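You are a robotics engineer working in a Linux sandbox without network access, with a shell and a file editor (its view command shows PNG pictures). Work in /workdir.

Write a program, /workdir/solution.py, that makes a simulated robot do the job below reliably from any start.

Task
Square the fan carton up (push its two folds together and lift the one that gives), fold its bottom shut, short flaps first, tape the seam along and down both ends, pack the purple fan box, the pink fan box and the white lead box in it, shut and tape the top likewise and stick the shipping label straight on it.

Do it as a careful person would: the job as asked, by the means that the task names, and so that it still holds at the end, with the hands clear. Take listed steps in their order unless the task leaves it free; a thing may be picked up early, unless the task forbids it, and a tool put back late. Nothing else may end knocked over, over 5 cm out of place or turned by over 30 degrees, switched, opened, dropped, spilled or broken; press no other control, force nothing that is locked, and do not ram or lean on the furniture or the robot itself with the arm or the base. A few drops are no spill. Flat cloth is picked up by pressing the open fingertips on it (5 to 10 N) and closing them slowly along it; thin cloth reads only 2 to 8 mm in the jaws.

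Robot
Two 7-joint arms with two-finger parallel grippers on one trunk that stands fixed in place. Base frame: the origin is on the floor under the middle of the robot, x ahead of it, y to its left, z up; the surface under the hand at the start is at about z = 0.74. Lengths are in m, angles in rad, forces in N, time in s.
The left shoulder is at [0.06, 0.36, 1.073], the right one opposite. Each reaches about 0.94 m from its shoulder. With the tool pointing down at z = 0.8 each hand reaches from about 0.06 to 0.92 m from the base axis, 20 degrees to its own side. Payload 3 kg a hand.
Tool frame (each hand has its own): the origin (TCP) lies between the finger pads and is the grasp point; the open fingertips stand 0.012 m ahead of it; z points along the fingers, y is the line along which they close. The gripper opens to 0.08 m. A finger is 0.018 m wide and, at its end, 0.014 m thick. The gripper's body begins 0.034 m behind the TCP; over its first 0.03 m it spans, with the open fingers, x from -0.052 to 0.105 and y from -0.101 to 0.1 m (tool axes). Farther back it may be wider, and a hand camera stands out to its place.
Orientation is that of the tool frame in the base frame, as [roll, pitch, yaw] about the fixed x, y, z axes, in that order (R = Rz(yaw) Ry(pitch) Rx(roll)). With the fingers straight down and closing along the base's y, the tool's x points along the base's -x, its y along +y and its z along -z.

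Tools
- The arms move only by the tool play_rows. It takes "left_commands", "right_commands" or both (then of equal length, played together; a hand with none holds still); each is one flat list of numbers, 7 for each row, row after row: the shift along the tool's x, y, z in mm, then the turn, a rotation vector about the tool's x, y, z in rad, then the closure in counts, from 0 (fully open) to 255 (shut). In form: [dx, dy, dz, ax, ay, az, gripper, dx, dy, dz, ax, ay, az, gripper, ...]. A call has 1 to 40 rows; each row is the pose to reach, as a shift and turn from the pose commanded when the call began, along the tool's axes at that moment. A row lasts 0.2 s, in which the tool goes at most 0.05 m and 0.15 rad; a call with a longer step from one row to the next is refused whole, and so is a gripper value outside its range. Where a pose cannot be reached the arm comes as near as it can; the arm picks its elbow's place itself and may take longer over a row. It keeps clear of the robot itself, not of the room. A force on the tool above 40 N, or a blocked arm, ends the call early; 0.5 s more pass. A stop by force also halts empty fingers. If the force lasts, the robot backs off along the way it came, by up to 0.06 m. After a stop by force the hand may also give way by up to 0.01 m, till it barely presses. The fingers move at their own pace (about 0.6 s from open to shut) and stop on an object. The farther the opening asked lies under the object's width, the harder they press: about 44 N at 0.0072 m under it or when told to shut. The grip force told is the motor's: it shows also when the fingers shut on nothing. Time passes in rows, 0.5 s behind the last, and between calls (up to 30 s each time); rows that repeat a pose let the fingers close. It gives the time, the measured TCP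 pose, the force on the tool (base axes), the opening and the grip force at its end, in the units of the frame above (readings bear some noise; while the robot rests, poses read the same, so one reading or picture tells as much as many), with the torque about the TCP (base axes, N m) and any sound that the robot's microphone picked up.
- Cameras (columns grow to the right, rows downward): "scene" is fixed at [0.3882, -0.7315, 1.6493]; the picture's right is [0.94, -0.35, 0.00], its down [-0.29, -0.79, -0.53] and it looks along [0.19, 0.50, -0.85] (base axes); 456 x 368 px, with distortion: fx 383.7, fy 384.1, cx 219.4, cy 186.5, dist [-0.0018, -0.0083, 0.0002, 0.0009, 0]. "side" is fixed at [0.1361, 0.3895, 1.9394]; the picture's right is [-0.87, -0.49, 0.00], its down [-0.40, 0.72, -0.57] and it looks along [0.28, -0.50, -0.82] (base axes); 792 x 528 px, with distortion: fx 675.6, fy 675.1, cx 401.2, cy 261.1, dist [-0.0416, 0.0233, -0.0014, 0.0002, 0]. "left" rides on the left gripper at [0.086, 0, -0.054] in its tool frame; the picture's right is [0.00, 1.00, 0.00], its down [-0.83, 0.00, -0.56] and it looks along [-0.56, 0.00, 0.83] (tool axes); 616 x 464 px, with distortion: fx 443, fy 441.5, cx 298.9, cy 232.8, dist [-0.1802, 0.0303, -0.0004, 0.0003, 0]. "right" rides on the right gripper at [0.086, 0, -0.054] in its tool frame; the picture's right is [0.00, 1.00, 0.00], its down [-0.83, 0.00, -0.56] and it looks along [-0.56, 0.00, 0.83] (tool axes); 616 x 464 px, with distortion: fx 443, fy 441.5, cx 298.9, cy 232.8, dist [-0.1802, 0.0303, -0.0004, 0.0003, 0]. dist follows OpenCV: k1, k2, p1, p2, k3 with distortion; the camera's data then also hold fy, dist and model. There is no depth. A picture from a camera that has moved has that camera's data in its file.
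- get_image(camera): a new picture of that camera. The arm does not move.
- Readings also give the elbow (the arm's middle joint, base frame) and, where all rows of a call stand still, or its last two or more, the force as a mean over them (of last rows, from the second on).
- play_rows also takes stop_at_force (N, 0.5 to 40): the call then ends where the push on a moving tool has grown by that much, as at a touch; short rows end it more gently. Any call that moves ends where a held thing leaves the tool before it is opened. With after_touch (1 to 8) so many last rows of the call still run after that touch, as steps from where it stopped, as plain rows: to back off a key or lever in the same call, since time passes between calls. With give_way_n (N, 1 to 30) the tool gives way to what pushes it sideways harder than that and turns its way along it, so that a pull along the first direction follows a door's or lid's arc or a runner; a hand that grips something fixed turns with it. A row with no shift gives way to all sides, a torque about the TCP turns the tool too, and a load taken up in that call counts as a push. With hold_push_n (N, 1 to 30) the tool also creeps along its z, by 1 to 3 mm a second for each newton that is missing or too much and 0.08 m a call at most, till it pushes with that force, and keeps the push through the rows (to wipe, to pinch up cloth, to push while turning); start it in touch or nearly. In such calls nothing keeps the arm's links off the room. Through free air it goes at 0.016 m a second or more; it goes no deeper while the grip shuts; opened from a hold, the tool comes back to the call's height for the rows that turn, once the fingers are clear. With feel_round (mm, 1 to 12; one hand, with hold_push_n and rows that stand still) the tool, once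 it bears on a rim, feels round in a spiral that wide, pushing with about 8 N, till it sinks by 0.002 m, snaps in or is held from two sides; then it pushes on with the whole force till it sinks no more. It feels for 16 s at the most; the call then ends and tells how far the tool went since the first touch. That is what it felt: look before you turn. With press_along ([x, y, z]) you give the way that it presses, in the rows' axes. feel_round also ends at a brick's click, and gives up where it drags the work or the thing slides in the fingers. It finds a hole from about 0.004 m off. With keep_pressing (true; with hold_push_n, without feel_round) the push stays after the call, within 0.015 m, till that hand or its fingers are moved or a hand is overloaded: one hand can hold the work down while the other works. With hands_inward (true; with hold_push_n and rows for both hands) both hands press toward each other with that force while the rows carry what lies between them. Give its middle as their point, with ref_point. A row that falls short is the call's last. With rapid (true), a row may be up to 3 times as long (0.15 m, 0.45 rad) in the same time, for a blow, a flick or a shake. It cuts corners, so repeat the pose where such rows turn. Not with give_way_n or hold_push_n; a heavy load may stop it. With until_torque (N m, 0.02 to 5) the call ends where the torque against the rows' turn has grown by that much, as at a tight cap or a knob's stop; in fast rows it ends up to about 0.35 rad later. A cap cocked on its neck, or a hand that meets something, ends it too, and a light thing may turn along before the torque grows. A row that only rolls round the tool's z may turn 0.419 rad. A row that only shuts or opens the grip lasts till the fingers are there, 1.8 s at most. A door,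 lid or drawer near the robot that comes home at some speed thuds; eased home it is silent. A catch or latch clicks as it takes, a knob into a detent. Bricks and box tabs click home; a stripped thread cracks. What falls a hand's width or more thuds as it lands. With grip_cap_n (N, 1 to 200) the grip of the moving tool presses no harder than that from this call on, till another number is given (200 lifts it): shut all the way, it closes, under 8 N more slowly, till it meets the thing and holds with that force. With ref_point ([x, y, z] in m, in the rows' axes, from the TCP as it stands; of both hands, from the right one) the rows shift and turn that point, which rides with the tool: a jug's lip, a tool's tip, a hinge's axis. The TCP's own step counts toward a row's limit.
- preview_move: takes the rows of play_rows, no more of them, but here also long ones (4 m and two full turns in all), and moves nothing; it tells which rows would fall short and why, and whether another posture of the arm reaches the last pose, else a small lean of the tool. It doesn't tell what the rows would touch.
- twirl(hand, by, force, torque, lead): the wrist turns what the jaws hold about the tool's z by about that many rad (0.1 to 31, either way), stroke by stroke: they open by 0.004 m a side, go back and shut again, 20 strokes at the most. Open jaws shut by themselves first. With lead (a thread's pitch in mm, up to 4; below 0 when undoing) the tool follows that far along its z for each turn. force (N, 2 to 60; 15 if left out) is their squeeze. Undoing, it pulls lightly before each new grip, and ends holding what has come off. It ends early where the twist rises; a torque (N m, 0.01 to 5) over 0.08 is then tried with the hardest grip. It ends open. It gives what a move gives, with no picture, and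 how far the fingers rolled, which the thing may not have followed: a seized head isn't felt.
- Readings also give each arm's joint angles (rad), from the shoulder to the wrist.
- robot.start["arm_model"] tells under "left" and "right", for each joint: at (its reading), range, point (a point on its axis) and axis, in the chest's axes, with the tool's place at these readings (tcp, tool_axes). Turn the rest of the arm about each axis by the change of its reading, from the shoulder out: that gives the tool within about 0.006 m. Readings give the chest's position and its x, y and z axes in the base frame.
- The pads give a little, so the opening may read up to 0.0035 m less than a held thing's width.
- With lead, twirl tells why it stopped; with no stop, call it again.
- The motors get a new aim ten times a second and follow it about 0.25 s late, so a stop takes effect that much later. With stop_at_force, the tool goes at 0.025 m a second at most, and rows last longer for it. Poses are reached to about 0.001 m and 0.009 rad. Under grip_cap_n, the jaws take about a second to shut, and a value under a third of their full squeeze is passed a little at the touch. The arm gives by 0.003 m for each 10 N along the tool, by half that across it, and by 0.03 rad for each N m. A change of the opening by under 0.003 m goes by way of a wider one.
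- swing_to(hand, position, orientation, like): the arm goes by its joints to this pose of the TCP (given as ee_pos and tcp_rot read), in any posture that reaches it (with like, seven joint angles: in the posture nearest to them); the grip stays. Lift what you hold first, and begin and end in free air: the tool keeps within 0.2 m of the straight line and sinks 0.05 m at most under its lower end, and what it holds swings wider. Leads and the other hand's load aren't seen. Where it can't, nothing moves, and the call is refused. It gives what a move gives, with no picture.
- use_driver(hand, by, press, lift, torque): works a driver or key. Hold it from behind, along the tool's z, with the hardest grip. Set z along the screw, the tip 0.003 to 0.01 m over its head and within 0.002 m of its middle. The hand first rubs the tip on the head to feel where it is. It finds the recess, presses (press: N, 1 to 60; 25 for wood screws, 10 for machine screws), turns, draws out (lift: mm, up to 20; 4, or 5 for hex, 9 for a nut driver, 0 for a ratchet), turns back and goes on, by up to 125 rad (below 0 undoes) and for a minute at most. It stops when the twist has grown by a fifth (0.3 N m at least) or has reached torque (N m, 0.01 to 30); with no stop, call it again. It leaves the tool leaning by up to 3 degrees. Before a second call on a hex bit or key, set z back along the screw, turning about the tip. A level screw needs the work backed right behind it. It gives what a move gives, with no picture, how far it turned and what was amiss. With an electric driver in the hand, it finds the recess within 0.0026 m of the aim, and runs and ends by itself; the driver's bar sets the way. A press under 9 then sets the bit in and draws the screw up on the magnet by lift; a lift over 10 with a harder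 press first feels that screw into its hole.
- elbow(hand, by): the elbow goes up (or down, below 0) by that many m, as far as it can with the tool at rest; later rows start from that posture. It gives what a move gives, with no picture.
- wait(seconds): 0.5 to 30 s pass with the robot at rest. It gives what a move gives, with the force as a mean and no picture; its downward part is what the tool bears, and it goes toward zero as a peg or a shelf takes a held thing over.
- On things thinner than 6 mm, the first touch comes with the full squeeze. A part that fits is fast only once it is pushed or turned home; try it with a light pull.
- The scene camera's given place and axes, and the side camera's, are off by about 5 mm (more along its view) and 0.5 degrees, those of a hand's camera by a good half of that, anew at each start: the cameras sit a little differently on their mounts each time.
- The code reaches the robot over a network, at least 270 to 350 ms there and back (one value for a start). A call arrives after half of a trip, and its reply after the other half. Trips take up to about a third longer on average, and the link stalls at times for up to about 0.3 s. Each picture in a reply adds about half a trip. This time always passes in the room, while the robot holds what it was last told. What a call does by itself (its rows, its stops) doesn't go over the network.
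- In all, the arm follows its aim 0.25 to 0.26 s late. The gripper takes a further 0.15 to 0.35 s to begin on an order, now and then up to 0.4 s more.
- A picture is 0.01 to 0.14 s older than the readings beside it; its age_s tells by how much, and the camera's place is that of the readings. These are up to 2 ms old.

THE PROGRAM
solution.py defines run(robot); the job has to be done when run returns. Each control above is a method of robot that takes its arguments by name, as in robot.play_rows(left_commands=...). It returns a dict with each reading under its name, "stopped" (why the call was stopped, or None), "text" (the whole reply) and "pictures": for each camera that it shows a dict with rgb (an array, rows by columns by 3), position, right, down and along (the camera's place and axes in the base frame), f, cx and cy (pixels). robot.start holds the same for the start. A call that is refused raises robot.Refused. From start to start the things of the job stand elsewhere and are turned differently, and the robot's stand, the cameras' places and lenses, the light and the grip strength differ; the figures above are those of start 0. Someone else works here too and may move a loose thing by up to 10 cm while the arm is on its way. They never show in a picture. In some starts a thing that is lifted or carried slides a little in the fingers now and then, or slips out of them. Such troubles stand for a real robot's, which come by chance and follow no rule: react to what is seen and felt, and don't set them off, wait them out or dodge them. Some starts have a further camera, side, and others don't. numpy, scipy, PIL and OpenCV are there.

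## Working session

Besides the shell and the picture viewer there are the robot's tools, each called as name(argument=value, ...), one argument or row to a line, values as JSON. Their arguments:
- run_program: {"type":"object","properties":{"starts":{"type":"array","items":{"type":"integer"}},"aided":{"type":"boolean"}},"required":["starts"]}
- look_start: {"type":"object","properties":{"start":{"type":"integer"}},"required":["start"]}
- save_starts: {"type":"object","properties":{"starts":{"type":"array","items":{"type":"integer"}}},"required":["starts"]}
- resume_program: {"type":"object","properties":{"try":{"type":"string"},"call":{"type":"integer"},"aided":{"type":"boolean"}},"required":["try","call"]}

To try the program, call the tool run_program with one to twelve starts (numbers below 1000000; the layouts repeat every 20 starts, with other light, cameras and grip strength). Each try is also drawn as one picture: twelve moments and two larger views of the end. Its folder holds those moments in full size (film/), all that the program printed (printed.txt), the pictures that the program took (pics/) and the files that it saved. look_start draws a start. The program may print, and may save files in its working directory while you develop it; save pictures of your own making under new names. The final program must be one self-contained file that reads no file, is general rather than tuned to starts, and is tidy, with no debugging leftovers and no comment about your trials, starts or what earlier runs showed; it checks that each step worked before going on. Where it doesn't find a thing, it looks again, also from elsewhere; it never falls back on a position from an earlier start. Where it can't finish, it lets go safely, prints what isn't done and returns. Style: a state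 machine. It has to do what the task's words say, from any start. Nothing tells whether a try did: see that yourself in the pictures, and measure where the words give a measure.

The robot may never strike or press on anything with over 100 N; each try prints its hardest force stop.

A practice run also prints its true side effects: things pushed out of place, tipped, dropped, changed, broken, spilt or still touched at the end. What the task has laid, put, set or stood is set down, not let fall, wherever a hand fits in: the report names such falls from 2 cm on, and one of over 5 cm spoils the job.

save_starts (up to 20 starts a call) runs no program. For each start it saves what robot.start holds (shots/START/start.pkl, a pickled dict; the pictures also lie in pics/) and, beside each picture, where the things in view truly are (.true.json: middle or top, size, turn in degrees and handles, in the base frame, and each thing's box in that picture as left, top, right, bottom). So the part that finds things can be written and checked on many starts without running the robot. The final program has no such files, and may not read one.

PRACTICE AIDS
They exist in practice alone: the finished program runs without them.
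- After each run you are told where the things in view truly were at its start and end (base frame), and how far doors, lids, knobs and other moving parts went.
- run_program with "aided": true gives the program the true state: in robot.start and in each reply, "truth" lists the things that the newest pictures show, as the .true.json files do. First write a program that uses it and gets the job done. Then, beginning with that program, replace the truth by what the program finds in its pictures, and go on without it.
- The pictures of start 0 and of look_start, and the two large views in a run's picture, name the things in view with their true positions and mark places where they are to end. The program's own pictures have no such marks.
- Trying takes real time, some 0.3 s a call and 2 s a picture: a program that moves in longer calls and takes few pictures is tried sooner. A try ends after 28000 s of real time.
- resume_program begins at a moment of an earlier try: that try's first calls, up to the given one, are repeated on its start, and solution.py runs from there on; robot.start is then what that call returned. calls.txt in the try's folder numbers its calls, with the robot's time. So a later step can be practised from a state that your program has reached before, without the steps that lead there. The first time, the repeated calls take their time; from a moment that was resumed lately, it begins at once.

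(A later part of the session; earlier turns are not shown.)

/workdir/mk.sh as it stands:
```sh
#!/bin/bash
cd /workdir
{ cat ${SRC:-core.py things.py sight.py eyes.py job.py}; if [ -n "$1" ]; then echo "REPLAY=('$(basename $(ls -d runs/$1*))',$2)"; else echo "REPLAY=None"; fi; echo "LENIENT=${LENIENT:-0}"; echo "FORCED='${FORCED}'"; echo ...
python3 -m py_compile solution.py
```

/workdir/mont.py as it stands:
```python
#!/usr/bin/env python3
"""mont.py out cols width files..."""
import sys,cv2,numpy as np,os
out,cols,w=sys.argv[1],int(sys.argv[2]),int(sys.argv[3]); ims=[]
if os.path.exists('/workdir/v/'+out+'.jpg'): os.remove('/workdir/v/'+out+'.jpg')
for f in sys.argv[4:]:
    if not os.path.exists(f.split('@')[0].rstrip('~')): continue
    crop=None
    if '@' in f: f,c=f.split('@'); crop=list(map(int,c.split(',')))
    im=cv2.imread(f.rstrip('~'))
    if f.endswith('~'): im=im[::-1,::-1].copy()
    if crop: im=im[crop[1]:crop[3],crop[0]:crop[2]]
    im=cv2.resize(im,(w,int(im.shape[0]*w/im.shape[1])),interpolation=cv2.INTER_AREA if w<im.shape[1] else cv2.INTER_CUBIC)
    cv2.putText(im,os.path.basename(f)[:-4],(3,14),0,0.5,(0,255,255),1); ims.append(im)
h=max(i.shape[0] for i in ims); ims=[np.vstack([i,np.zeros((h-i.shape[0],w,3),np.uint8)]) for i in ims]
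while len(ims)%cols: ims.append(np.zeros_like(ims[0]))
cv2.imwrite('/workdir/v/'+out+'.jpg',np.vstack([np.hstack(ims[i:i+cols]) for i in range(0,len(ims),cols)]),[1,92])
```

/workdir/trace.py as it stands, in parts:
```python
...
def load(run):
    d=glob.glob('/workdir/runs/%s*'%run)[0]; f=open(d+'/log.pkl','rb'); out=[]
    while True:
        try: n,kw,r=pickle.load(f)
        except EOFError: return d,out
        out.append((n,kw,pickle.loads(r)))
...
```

```bash
cd /workdir && cat sight.py
```

```text
# ---------------------------------------------------------------------------
# Seeing. A thing is a few convex parts of one paint; it is found by fitting their outline to pictures.
# ---------------------------------------------------------------------------

LENS = np.array([0.086, 0, -0.054])     # a hand's camera, in the tool's frame
LENS_TILT = 34.2                        # between the fingers and its axis
FREE_TILT = 28                          # between the fingers and the middle of its free view
# Red over green and blue over green, as logarithms and against the table's; and how far they may be off.
PAINTS = {'card': (0.34, -0.46, 0.29), 'tape': (0.46, -0.66, 0.19), 'red': (1.0, -0.08, 0.42),
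          'purple': (0.13, 0.26, 0.13), 'pink': (0.32, 0.09, 0.14), 'white': (0.05, -0.02, 0.14), 'floor': (-1.7, 0.2, 1.25)}


def watching(target, side, height, tilt):
    """The pose from which a hand's camera looks at a point, from `height` above it and `tilt` towards `side`."""
    return pose(target + (Z + side * np.tan(np.radians(tilt))) * height, leaning(side, tilt - FREE_TILT, side), LENS)


def tones(rgb):
    red, green, blue = cv2.split(np.log(cv2.GaussianBlur(rgb.astype(np.float32), (0, 0), 0.9) + 4))
    return np.dstack([red - green, blue - green, green])


def table_tone(rgb):
    """The commonest greyish tone of a picture."""
    tone = tones(rgb).reshape(-1, 3)
    middle = np.array([-0.03, -0.04, np.median(tone[:, 2])])
    for spread in (0.25, 0.12, 0.06):
        near = (norm(tone[:, :2] - middle[:2], axis=1) < spread) & (abs(tone[:, 2] - middle[2]) < 0.5)
        middle = np.median(tone[near], axis=0)
    return middle


class Picture:
    def __init__(self, data, mount, grey, gap):
        self.told = pose(data['position'], np.column_stack([data['right'], data['down'], data['along']]))
        self.mount = mount
        self.focus, self.centre = np.array([data['f'], data['fy']]), np.array([data['cx'], data['cy']])
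        self.lens = data['dist']
        self.tone = (tones(data['rgb']) - grey).astype(np.float32)
        self.grey, self.brightest = grey, np.log(259) - grey[2]
        self.free = np.ones(self.tone.shape[:2], np.float32)
        tool = pose(self.eye, rotation(self.turn[:, 0], LENS_TILT) @ axes(self.turn[:, 2], -self.turn[:, 1]), LENS)
        for side in (-1, 1):
            finger = [(x, side * (gap / 2 + y), z) for x in (-0.012, 0.012)
                      for y, z in ((-0.002, TIP + 0.002), (0.016, TIP + 0.002), (0.028, -0.02), (0.028, -0.034), (-0.002, -0.034))]
            cv2.fillConvexPoly(self.free, cv2.convexHull(self.project(placed(finger, tool)).astype(np.int32)), 0)
        self.plain = cv2.cvtColor(data['rgb'], cv2.COLOR_RGB2GRAY)

    @property
    def eye(self):
        return (self.told @ self.mount.correction)[:3, 3]

    @property
    def turn(self):
        return (self.told @ self.mount.correction)[:3, :3]

    def landmarks(self):
        """The rays to the picture's telling spots, in the camera's axes, and what each spot looks like."""
        spots, looks = cv2.SIFT_create(1500, contrastThreshold=0.02).detectAndCompute(self.plain, self.free.astype(np.uint8))
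        if len(spots) < 2:
            return np.empty((0, 3)), np.empty((0, 128), np.float32)
        bent = (np.array([[spot.pt] for spot in spots]) - 0.25 - self.centre) / self.focus
        straight = cv2.undistortPoints(bent, np.eye(3), np.array(self.lens))[:, 0]
        return np.column_stack([straight, np.ones(len(spots))]), looks

    def project(self, points):
        x, y, z = np.moveaxis((points - self.eye) @ self.turn, -1, 0)
        x, y = x / np.maximum(z, 0.005), y / np.maximum(z, 0.005)
        k1, k2, p1, p2, k3 = self.lens
        r = np.minimum(x * x + y * y, 2)
        swell = 1 + r * (k1 + r * (k2 + r * k3))
        bent = [x * swell + 2 * p1 * x * y + p2 * (r + 2 * x * x), y * swell + p1 * (r + 2 * y * y) + 2 * p2 * x * y]
        return np.stack(bent, axis=-1) * self.focus + self.centre

    def cast(self, points, height):
        """Where the rays through these points meet a level plane."""
        return self.eye + (points - self.eye) * (height - self.eye[2]) / (points[:, 2:] - self.eye[2])

    def likeness(self, paint):
        """For each pixel, from 0 to 1, how like the paint it is; NaN where the fingers are."""
        tint, spread = np.array(PAINTS[paint][:2]), PAINTS[paint][2]
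        if paint in ('pink', 'purple'):     # pale tints fade where the light is more than the camera can take
            faded = np.clip(self.brightest - self.tone[..., 2:] - self.grey[:2], 0.2 * tint, tint)
            tint, spread = faded, spread * np.sqrt(norm(faded, axis=2) / norm(tint))
        alike = 1 / (1 + (norm(self.tone[..., :2] - tint, axis=2) / spread) ** 6)
        if paint == 'white':
            alike *= np.clip(self.tone[..., 2] / min(self.brightest, 0.32) * 1.28 - 0.28, 0, 1)
        return np.where(self.free > 0, alike, np.nan).astype(np.float32)

    def sample(self, image, points):
        pixels = self.project(points).astype(np.float32)
        return cv2.remap(image, pixels[..., 0], pixels[..., 1], cv2.INTER_LINEAR, borderValue=np.nan)

    def share(self, paint, points):
        """How much of these points shows the paint."""
        seen = self.sample(self.likeness(paint), np.array([points]))
        return np.nan_to_num(seen).sum() / max(np.isfinite(seen).sum(), 0.3 * len(points))

    def tape_on(self, points, side):
        """For each of these points on card, whether its tone differs from that of the card to both sides of it."""
        tone = self.sample(np.where(self.free[..., None] > 0, self.tone, np.nan),
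                           points[:, None] + side * np.array([[-0.05], [-0.044], [0.044], [0.05], [-0.012], [-0.004], [0.004], [0.012]]))
        return norm((tone[:, 4:] - tone[:, :4]).mean(1) * [1, 1, 0.5], axis=1) > 0.05

    def plan_view(self, paint, height, low, high, step):
        """The likeness on a level rectangle, with x along the rows; and the points of it."""
        xs, ys = np.meshgrid(np.arange(low[0], high[0], step), np.arange(low[1], high[1], step), indexing='ij')
        grid = np.dstack([xs, ys, np.full_like(xs, height)])
        return self.sample(self.likeness(paint), grid), grid

    def outline(self, parts):
        """Points along the outline of these parts, as weights of all their corners, and a step outward from each."""
        corners, weights, onward, owners, rings = np.vstack(parts), [], [], [], []
        one, first = np.eye(len(corners)), 0
        for k, part in enumerate(parts):
            shadow = self.cast(part, TABLE)[:, :2].astype(np.float32)
            ring = cv2.convexHull(shadow, returnPoints=False)[:, 0]
            rings.append(shadow[ring])
            for a, b in zip(first + ring, first + np.roll(ring, -1)):
                count = int(norm(corners[a] - corners[b]) / 0.005) + 1
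                weights += [one[a] + (one[b] - one[a]) * (i + 0.5) / count for i in range(count)]
                onward += [corners[b] - corners[a]] * count
                owners += [k] * count
            first += len(part)
        points = np.array(weights) @ corners
        outward = np.cross(points - self.eye, onward)
        outward /= norm(outward, axis=1, keepdims=True) + 1e-12
        beyond = self.cast(points + outward * 0.004, TABLE)
        bare = [all(cv2.pointPolygonTest(ring, (x, y), False) < 0 for ring in rings) for x, y, _ in beyond]
        return np.array(weights)[bare], outward[bare]


class Mount:
    """How a hand's camera really sits: so that the rays to a spot from two of its pictures meet."""

    def __init__(self):
        self.views, self.sightings = [], []
        self.correction = np.eye(4)

    def learn(self, picture):
        rays, looks = picture.landmarks()
        for camera, old_rays, old_looks in self.views:
            if len(rays) and len(old_rays) and norm((camera - picture.told)[:3, 3]) > 0.05:
                self.sightings += [(camera, old_rays[best.trainIdx], picture.told, rays[best.queryIdx])
                                   for best, second in cv2.BFMatcher().knnMatch(looks, old_looks, k=2)
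                                   if best.distance < 0.75 * second.distance]
        self.views.append((picture.told, rays, looks))
        if len(self.sightings) < 60:
            return
        first, first_ray, second, second_ray = map(np.array, zip(*self.sightings))

        def correction(errors):
            return pose(errors[:3] * 0.003, Rotation.from_rotvec(errors[3:] * 0.005).as_matrix())

        def misses(errors):
            a, b = first @ correction(errors), second @ correction(errors)
            u, v = (a[:, :3, :3] @ first_ray[..., None])[..., 0], (b[:, :3, :3] @ second_ray[..., None])[..., 0]
            across_u, across_v = np.cross(u, (b - a)[:, :3, 3]), np.cross(v, (b - a)[:, :3, 3])
            return picture.focus[0] * (across_u * v).sum(1) / np.sqrt((across_u ** 2 + across_v ** 2).sum(1))

        errors, missed = np.zeros(6), misses(np.zeros(6))
        slopes = np.array([misses(nudge) - missed for nudge in np.eye(6)]).T
        for pixels in np.geomspace(8, 0.8, 20):
            trust = 1 / (1 + ((missed + slopes @ errors) / pixels) ** 2) ** 2
            errors = -np.linalg.solve(slopes.T * trust @ slopes + pixels ** 2 * np.eye(6), slopes.T * trust @ missed)
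        self.correction = correction(errors)


class Shape:
    """`parts(place)` gives the corners of each convex part; `units` are small steps of each number of a place."""

    def __init__(self, paint, parts, units=(0.001, 0.001, 0.5)):
        self.paint, self.parts, self.units = paint, parts, np.array(units)

    @classmethod
    def rigid(cls, paint, *parts):
        return cls(paint, lambda place: [placed(part, lying(place)) for part in parts])

    @classmethod
    def carton(cls, rim, shut):
        """Its place is x, y, direction and corner, and then how far each flap leans in, unless they are shut."""
        def parts(place):
            carton = Carton(*place[:4], rim)
            return [carton.walls()] + ([] if shut else carton.flaps(place[4:]))
        return cls('card', parts, (0.001, 0.001, 0.5, 0.5) + (() if shut else (0.5,) * 4))

    def candidates(self, picture, guess, reach, sweep, count):
        """The places within `reach` and `sweep` of the guess where the picture has most of this shape, and how much."""
        top = np.vstack(self.parts(guess))[:, 2].max()
        size = norm(picture.cast(np.vstack(self.parts(guess)), top)[:, :2] - guess[:2], axis=1).max()
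        step = max(0.004, size / 40)
        half = int(size / step) + 6
        view, grid = picture.plan_view(self.paint, top, guess[:2] - reach - half * step, guess[:2] + reach + half * step, step)
        without_print = binary_fill_holes(cv2.morphologyEx(np.nan_to_num(view), cv2.MORPH_CLOSE, np.ones((3, 3))) > 0.5)
        seen = np.isfinite(view).astype(np.float32)
        view = seen * (without_print - np.float32(0.4))

        def mean_under(mask):
            total, share = (cv2.matchTemplate(image, mask / mask.sum(), cv2.TM_CCORR) for image in (view, seen))
            return total / np.maximum(share, 0.5)

        found = []
        for turn in np.arange(-sweep, sweep + 1, 5):
            place = np.array([*guess[:2], guess[2] + turn, *guess[3:]])
            body = np.zeros((2 * half + 1,) * 2, np.float32)
            for part in self.parts(place):
                shadow = (picture.cast(part, top)[:, :2] - guess[:2])[:, ::-1] / step + half
                cv2.fillConvexPoly(body, cv2.convexHull(shadow.round().astype(np.int32)), 1)
            match = mean_under(body) - mean_under(cv2.dilate(body, np.ones((7, 7))) - body)
            for i, j in np.argwhere((match == cv2.dilate(match, np.ones((9, 9)))) & (match > 0.3)):
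                found.append((np.array([*grid[i + half, j + half, :2], *place[2:]]), match[i, j]))
        best = []
        for place, match in sorted(found, key=lambda entry: -entry[1]):
            if len(best) < count and all(norm((place - other)[:3] / [0.02, 0.02, 15]) > 1 for other, _ in best):
                best.append((place, match))
        return best

    def fit(self, pictures, place, reaches=(0.024, 0.014, 0.008, 0.005, 0.004, 0.004)):
        """The place near this one that fits the pictures best, and the share of the outline that is then seen."""
        place = np.array(place, float)
        likenesses = [picture.likeness(self.paint) for picture in pictures]
        for reach in reaches:
            parts = self.parts(place)
            corners = np.vstack(parts)
            nudged = np.array([np.vstack(self.parts(place + nudge)) - corners for nudge in np.diag(self.units)])
            slopes, misses, strengths = [], [], []
            for picture, likeness in zip(pictures, likenesses):
                weights, outward = picture.outline(parts)
                points = weights @ corners
                step = norm(points - picture.eye, axis=1).mean() / picture.focus[0] / 2     # half a pixel
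                offsets = np.arange(-int(reach / step) - 4, int(reach / step) + 5) * step
                across = picture.sample(likeness, points[:, None] + outward[:, None] * offsets[:, None])
                seen = np.isfinite(across[:, len(offsets) // 2])
                offsets = offsets[4:-4]
                drop = np.clip(np.nan_to_num(across[:, :-8] - across[:, 8:]), 0, 1) ** 2
                best = (drop * np.exp(-(offsets / reach) ** 2)).argmax(1)
                drop *= abs(np.arange(len(offsets)) - best[:, None]) <= 4
                misses.append((drop @ offsets / (drop.sum(1) + 1e-9))[seen])
                strengths.append(np.clip(drop.max(1) * 4, 0, 1)[seen])
                slopes.append(((weights @ nudged) * outward).sum(2).T[seen])
            slopes, misses, strengths = np.vstack(slopes), np.hstack(misses), np.hstack(strengths)
            change = np.zeros(len(place))
            for _ in range(5):
                trust = strengths / (1 + ((misses - slopes @ change) / (reach / 2)) ** 2) ** 2
                change = np.linalg.solve(slopes.T * trust @ slopes + 1e-7 * np.eye(len(place)), slopes.T * trust @ misses)
            place += change * self.units
        return place, (strengths * (abs(misses - slopes @ change) < 0.003)).sum() / max(len(misses), 25)

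    def find(self, pictures, guess, reach, sweep, count=3):
        """The best place round the guess, and how sure it is, from 0 to 1."""
        best = (None, 0)
        for picture in pictures:
            for place, match in self.candidates(picture, np.array(guess, float), np.array(reach), sweep, count):
                place, seen = self.fit([picture], place)
                best = max(best, (place, np.sqrt(seen * match)), key=lambda entry: entry[1])
        return best if best[0] is None else (self.fit(pictures, best[0], (0.008, 0.005, 0.005))[0], best[1])


SHAPES = {'flat': Shape.rigid('card', block(2 * FLAT_HALF - 0.008, 0.301, 0.009, 0.003), block(2 * FLAT_HALF, WALL, 0.009, 0.003)),
          'gun': Shape.rigid('red', HANDLE, disc(0.036, 0.053)),
          'handle': Shape.rigid('red', BARE_HANDLE),
          'label': Shape.rigid('white', block(LABEL_LENGTH, LABEL_WIDTH, FEEDER_HEIGHT, FEEDER_HEIGHT - 0.0001)),
          'purple': Shape.rigid('purple', block(*BOXES['purple'])),
          'pink': Shape.rigid('pink', block(*BOXES['pink'])),
          'white': Shape.rigid('white', block(*BOXES['white'], BOXES['white'][2] - 0.0001))}


def table_edge(pictures):
    """The x at which the floor is no longer seen, as the table's top begins."""
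    views = [picture.plan_view('floor', TABLE, (0.1, -0.6), (0.8, 0.5), 0.004) for picture in pictures]
    rows = np.hstack([view for view, _ in views])
    is_table = (rows > 0.5).sum(1) < 0.15 * np.isfinite(rows).sum(1) - 1
    begins = np.flatnonzero(np.convolve(is_table, np.ones(12), 'valid') == 12)
    return views[0][1][begins[0], 0, 0] if len(begins) and begins[0] else None


def seam_of(picture, carton):
    """The shut carton, moved onto the dark line between its long flaps; or None if there is no such line."""
    alongs, step = np.linspace(-0.11, 0.11, 45), 0.0005
    acrosses = np.arange(-70, 71) * step
    brightness = np.where(picture.free > 0, picture.tone[..., 2], np.nan).astype(np.float32)
    view = picture.sample(brightness, carton.point(alongs[:, None, None], acrosses[:, None], LID))
    groove = np.clip(np.nan_to_num(np.minimum(view[:, :-16], view[:, 16:]) - view[:, 8:-8]), 0, 0.5)
    lines = [(offset, slope) for offset in range(-36, 37) for slope in range(-24, 25)]
    depths = np.array([groove[range(45), np.round(62 + offset + slope * alongs / 0.11).astype(int)].mean() for offset, slope in lines])
    if depths.max() < 0.06:
        return None
    offset, slope = np.array(lines)[depths > 0.9 * depths.max()].mean(0) * step
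    x, y, _ = carton.point(0, offset, 0)
    return Carton(x, y, carton.direction + np.degrees(slope / 0.11), carton.corner, carton.rim)


def handle_pivot(widths_before, widths_now):
    """By how much the gun's handle has tipped up towards the camera, which makes it look wider."""
    return np.degrees(0.66 * (1 - np.percentile(widths_before / np.maximum(widths_now, 1), 70)))
```

```bash
cd /workdir && python3 trace.py 054_start6 15 56 x m; python3 trace.py 054_start9 20 30 x m; python3 trace.py 054_start14 20 30 x m;  python3 trace.py 054_start17 20 36 x m; ls runs/054_start6 runs/054_start6/film
```

```text
15 job=Job(robot); hands=job.hands; j| L F1,0,0 g80 358,579,1194 M0.00,0.00,-0.02 |  c466,-114,742/-80/0 
16 prepare(clear_of, **paths)| R F1,-0,0 g56 479,-490,1174 M0.02,0.04,-0.01 
17 swing prepare(clear_of, **paths)| R F1,0,-0 g56 427,-456,1180 M0.03,-0.01,-0.01 
18 prepare(clear_of, **paths)| R F-0,-1,0 g56 426,-533,1028 M0.01,0.05,0.02 
20 move(**{hand: path[1] for hand, pa| R F-0,-0,0 g56 427,-530,860 M-0.02,-0.01,0.01 
22 move(right=pinch, speed=0.06)| R F-2,0,0 g56 427,-531,760 M0.01,-0.01,0.05 
23 grip(right=0, squeeze=14)| R F0,0,1 g22 427,-530,760 M0.05,0.08,-0.08 
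24 move(right=lift, speed=0.08)| R F-0,0,-5 g22 526,-538,1072 M-0.07,0.12,0.02 
25 prepare(right=lay)| R F0,-0,-6 g22 478,-459,1171 M-0.05,0.10,0.01 
26 swing prepare(right=lay)| R F-0,0,-3 g22 568,-372,1214 M-0.07,0.18,0.03 
27 prepare(right=lay)| R F0,0,-4 g22 712,-438,1083 M-0.05,0.15,-0.03 
28 move(right=lay[1:], speed=0.06)| R F1,-0,-2 g22 499,-652,821 M0.10,0.12,0.00 
29 move(right=lay[1:], speed=0.06)| R F0,0,-1 g22 493,-656,790 M0.19,0.03,-0.06 
30 touch(4, right=-Z * 0.025)| R F-1,-0,1 g22 493,-657,778 M0.01,0.06,0.07 TOUCH
31 grip(right=0.052)| R F0,0,-1 g52 493,-656,778 M0.00,0.01,0.00 
32 shift(right=Z * 0.1)| R F0,-0,-1 g52 494,-656,876 M0.02,-0.01,0.04 
33 grip(**{hand: min(gap(hand) + 0.01| L F0,0,0 g80 358,578,1194 M0.00,-0.02,0.04 R F-1,1,1 g68 494,-656,876 M-0.01,-0.02,-0.01 
34 retreat(*free)| L F0,0,1 g80 359,578,1235 M-0.03,0.02,0.00 R F0,0,-0 g68 492,-658,918 M-0.01,-0.02,0.01 
35 retreat(*free)| L F-1,0,0 g80 358,578,1235 M-0.01,0.05,0.01 R F-0,0,1 g68 492,-659,1073 M0.02,0.02,0.03 
36 retreat(*free)| L F-0,-1,0 g80 460,299,1123 M0.00,0.01,-0.01 R F-0,0,0 g68 483,-457,1175 M0.00,0.03,-0.01 
37 prepare(**{hand: [p] for hand, p i| R F0,-0,0 g68 483,-458,1175 M0.01,0.02,-0.01 
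38 swing prepare(**{hand: [p] for hand, p i| R F-1,0,0 g68 430,-460,1179 M0.01,0.00,-0.01 
39 prepare(**{hand: [p] for hand, p i| R F-0,0,-0 g68 510,-518,1287 M-0.01,0.02,0.03 
41 prepare(clear_of, **paths)| R F-0,0,-0 g56 430,-459,1178 M0.01,0.02,-0.01 
42 swing prepare(clear_of, **paths)| R F0,-0,-0 g56 442,-498,1180 M-0.03,0.00,-0.02 
43 prepare(clear_of, **paths)| R F1,0,0 g56 479,-676,1029 M0.02,0.00,-0.02 
45 move(**{hand: path[1] for hand, pa| R F0,-0,0 g56 482,-665,859 M-0.03,0.01,0.02 
47 move(right=pinch, speed=0.06)| R F0,-1,-0 g56 483,-665,761 M-0.02,-0.02,0.00 
48 grip(right=0, squeeze=14)| R F1,0,-0 g22 483,-665,761 M-0.02,-0.04,-0.05 
49 move(right=lift, speed=0.08)| R F0,0,-4 g22 555,-594,1073 M0.01,0.15,0.01 
50 prepare(right=lay)| R F1,-1,-5 g22 480,-459,1172 M0.03,0.15,0.00 
51 swing prepare(right=lay)| R F0,-0,-5 g22 568,-372,1214 M-0.17,0.06,0.01 
52 prepare(right=lay)| R F0,0,-5 g22 714,-435,1082 M-0.11,0.06,0.01 
53 move(right=lay[1:], speed=0.06)| R F-2,2,5 g32 560,-587,979 M-0.36,-0.09,-0.07 !!stopped in row 27 (right hand): the force on the tool passed its limit at 53 N (the readings are from after the stop); the commanded pose is now the measured one
54 grip(**{hand: min(gap(hand) + 0.01| L F0,0,-1 g80 460,300,1123 M-0.03,0.03,0.02 R F-0,1,-1 g48 560,-587,979 M-0.02,-0.01,0.00 
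55 retreat(*free)| L F1,-0,0 g80 461,299,1163 M0.04,0.00,-0.01 R F-1,1,0 g48 553,-594,1015 M0.04,0.02,0.00 
56 retreat(*free)| L F-0,-1,-1 g80 460,300,1164 M0.03,0.01,-0.02 R F1,1,0 g48 554,-595,1067 M0.03,0.01,0.02 |  c467,-114,746/-80/2 
20 move(**{hand: path[1] for hand, pa| R F-0,0,1 g56 485,-714,859 M0.00,-0.04,0.00 |  c487,-208,742/-88/0 
22 move(right=pinch, speed=0.06)| R F0,0,0 g56 486,-714,760 M-0.02,0.00,0.00 
23 grip(right=0, squeeze=14)| R F-0,0,-0 g22 486,-714,760 M0.07,0.02,0.03 
24 move(right=lift, speed=0.08)| R F-0,-0,-5 g22 587,-717,1073 M-0.07,0.50,0.00 
25 prepare(right=lay)| R F1,1,-4 g22 479,-515,1173 M-0.13,0.47,-0.01 
26 swing prepare(right=lay)| R F-0,-1,-4 g22 568,-427,1214 M0.14,-0.03,0.01 
27 prepare(right=lay)| R F-0,-0,-4 g22 761,-615,1084 M0.17,-0.04,-0.03 
28 move(right=lay[1:], speed=0.06)| R F-1,5,-0 g38 558,-813,866 M0.21,0.26,-0.24 !!stopped in row 38 (right hand): the force on the tool passed its limit at 40 N (the readings are from after the stop); the commanded pose is now the measured one
29 grip(**{hand: min(gap(hand) + 0.01| L F0,0,-0 g80 358,579,1191 M0.01,-0.03,-0.01 R F-0,2,-0 g54 559,-813,867 M-0.06,-0.01,0.02 
30 retreat(*free)| L F0,0,-0 g80 358,579,1232 M0.03,0.00,0.00 R F2,7,-4 g54 558,-814,904 M-0.05,0.39,0.60 
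20 move(**{hand: path[1] for hand, pa| R F1,1,1 g56 295,-647,861 M-0.05,-0.03,0.01 |  c398,-170,742/-90/0 
22 move(right=pinch, speed=0.06)| R F-0,0,0 g56 294,-647,760 M-0.03,0.00,-0.01 
23 grip(right=0, squeeze=14)| R F-0,0,0 g22 294,-647,760 M0.03,0.08,-0.13 
24 move(right=lift, speed=0.08)| R F1,0,-4 g22 392,-628,1071 M-0.20,0.49,-0.02 
25 prepare(right=lay)| R F0,-1,-4 g22 481,-535,1173 M-0.12,0.29,0.01 
26 swing prepare(right=lay)| R F-0,0,-4 g22 568,-447,1215 M0.07,0.10,-0.03 
27 prepare(right=lay)| R F-0,0,-4 g22 637,-512,1084 M0.11,0.08,0.01 
28 move(right=lay[1:], speed=0.06)| R F1,0,1 g23 471,-688,949 M0.15,-0.04,0.07 !!stopped in row 31 (right hand): the force on the tool passed its limit at 54 N (the readings are from after the stop); the commanded pose is now the measured one
29 grip(**{hand: min(gap(hand) + 0.01| L F0,1,0 g80 360,580,1192 M0.00,-0.03,-0.01 R F2,-0,1 g40 471,-689,949 M0.00,0.01,0.00 
30 retreat(*free)| L F-1,-0,0 g80 360,579,1233 M0.02,-0.01,0.02 R F-0,-0,0 g39 465,-694,986 M0.00,-0.01,0.00 
20 move(**{hand: path[1] for hand, pa| R F-1,0,-0 g56 647,-636,860 M-0.02,0.00,-0.03 |  c695,-160,742/-83/0 
22 move(right=pinch, speed=0.06)| R F-1,0,-0 g56 646,-636,760 M0.01,0.01,0.02 
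23 grip(right=0, squeeze=14)| R F0,-1,-0 g22 645,-636,760 M0.07,0.00,-0.05 
24 move(right=lift, speed=0.08)| R F0,-0,-5 g22 747,-627,1070 M-0.09,0.51,-0.01 
25 prepare(right=lay)| R F-0,-0,-4 g22 481,-459,1173 M-0.15,0.49,0.00 
26 swing prepare(right=lay)| R F1,2,-4 g22 569,-372,1215 M0.22,-0.08,0.00 
27 prepare(right=lay)| R F0,1,-4 g22 780,-519,1086 M0.20,-0.03,-0.03 
28 move(right=lay[1:], speed=0.06)| R F0,10,6 g33 566,-729,824 M0.28,0.22,-1.04 
29 move(right=lay[1:], speed=0.06)| R F1,11,9 g35 561,-734,797 M-0.10,0.29,-1.12 
30 touch(4, right=-Z * 0.025)| R F-2,1,0 g35 560,-734,797 M-0.09,-0.02,-0.30 TOUCH
31 grip(right=0.052)| R F0,-0,2 g52 560,-734,798 M0.00,-0.04,-0.03 
32 shift(right=Z * 0.1)| R F0,1,0 g52 561,-732,895 M-0.03,-0.01,-0.03 !!heard: thud
33 grip(**{hand: min(gap(hand) + 0.01| L F0,0,0 g80 360,580,1193 M0.01,0.00,-0.02 R F1,-0,0 g68 561,-732,895 M0.01,-0.01,-0.03 
34 retreat(*free)| L F-0,0,-0 g80 361,580,1232 M0.03,0.02,-0.01 R F1,0,0 g68 560,-735,935 M0.00,0.00,-0.01 
35 retreat(*free)| L F0,0,0 g80 360,580,1233 M0.01,0.00,-0.02 R F0,-0,0 g68 560,-734,1070 M0.00,0.02,-0.01 
36 retreat(*free)| L F-1,0,0 g80 459,300,1122 M0.00,0.00,-0.02 R F-1,1,-0 g68 484,-458,1173 M-0.01,-0.02,0.01 
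runs/054_start6:
calls.txt
film
film.png
finds.pkl
log.pkl
pics
printed.txt
solution.py

runs/054_start6/film:
00_0s.png
01_20s.png
02_36s.png
03_58s.png
04_81s.png
05_101s.png
06_116s.png
07_139s.png
08_168s.png
09_200s.png
10_224s.png
11_262s.png
```

```bash
cd /workdir && cat > t.py <<'E'
from trace import load
import sys
for r,idx in (('054_start6',(23,24,27,48,49,52)),('054_start9',(23,24,27)),('054_start14',(23,24,27)),('054_start17',(23,24,27))):
    d,L=load(r)
    for i in idx: print(r,i,L[i][2]['right_grasp_force'],L[i][2]['right_finger_gap'],L[i][2]['right_moment'])
d,L=load('054_start6')
for t in L[0][2]['truth']:
    if 'gun' in t['name']: print(t)
E
python3 t.py; python3 mont.py m 3 520 runs/054_start6/film/0[3-8]*.png
```

```text
054_start6 23 13.0 0.0218 [0.05, 0.08, -0.08]
054_start6 24 13.1 0.0218 [-0.07, 0.12, 0.02]
054_start6 27 14.8 0.0218 [-0.05, 0.15, -0.03]
054_start6 48 13.4 0.0221 [-0.02, -0.04, -0.05]
054_start6 49 14.6 0.0221 [0.01, 0.15, 0.01]
054_start6 52 15.1 0.0221 [-0.11, 0.06, 0.01]
054_start9 23 12.7 0.0219 [0.07, 0.02, 0.03]
054_start9 24 13.8 0.0219 [-0.07, 0.5, 0.0]
054_start9 27 14.1 0.0219 [0.17, -0.04, -0.03]
054_start14 23 14.6 0.0222 [0.03, 0.08, -0.13]
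054_start14 24 13.9 0.0221 [-0.2, 0.49, -0.02]
054_start14 27 14.1 0.0221 [0.11, 0.08, 0.01]
054_start17 23 14.2 0.0219 [0.07, 0.0, -0.05]
054_start17 24 14.4 0.0219 [-0.09, 0.51, -0.01]
054_start17 27 14.3 0.0219 [0.2, -0.03, -0.03]
```

View /workdir/v/m.jpg

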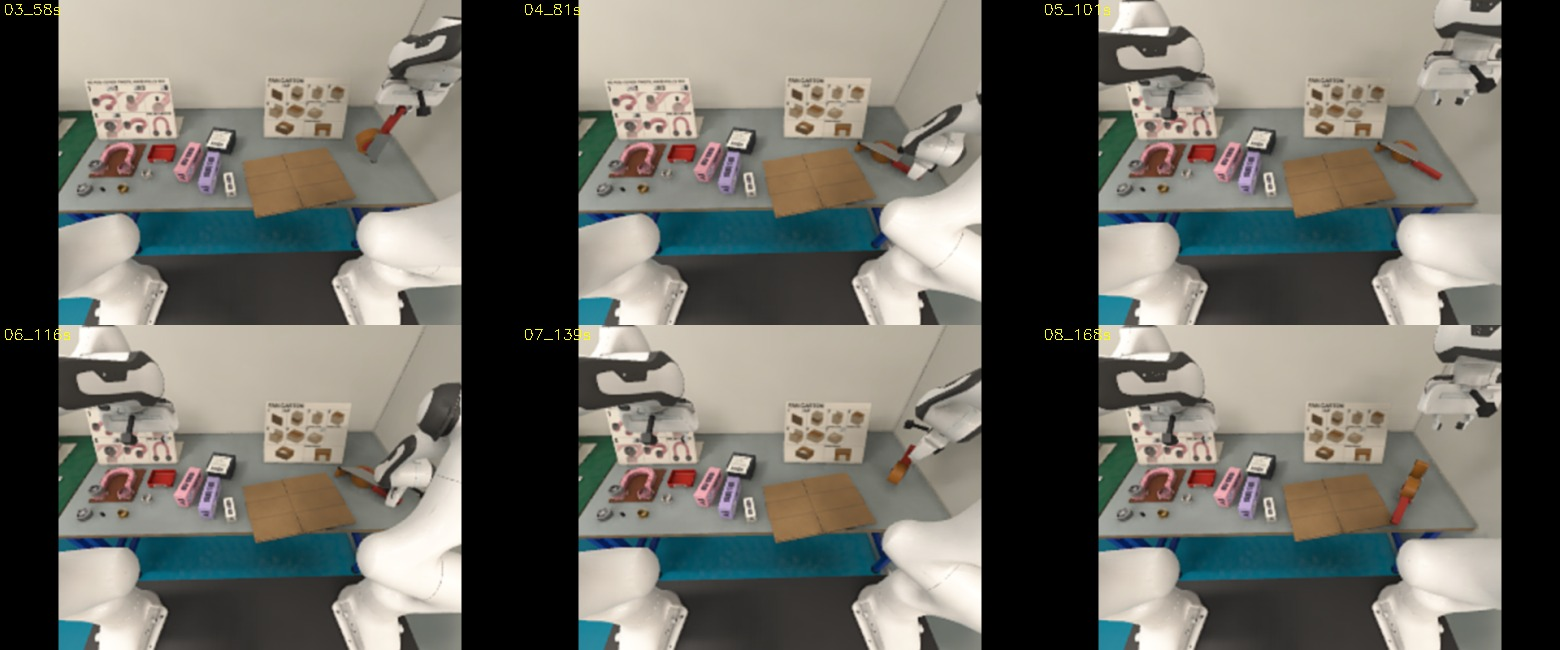

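```bash
cd /workdir && export OMP_NUM_THREADS=1 OPENBLAS_NUM_THREADS=1; ./mk.sh && tail -n +1826 solution.py | head -8; for f in core things sight eyes job; do cp $f.py bak/${f}_055.py; done
```

```text
        job.holding_down = False
        attempt(job.let_go)
    print('Not done: %s.' % '; '.join(job.to_do) if job.to_do else 'All done.')
REPLAY=None
LENIENT=0
FORCED=''
EXPERIMENT=''
```

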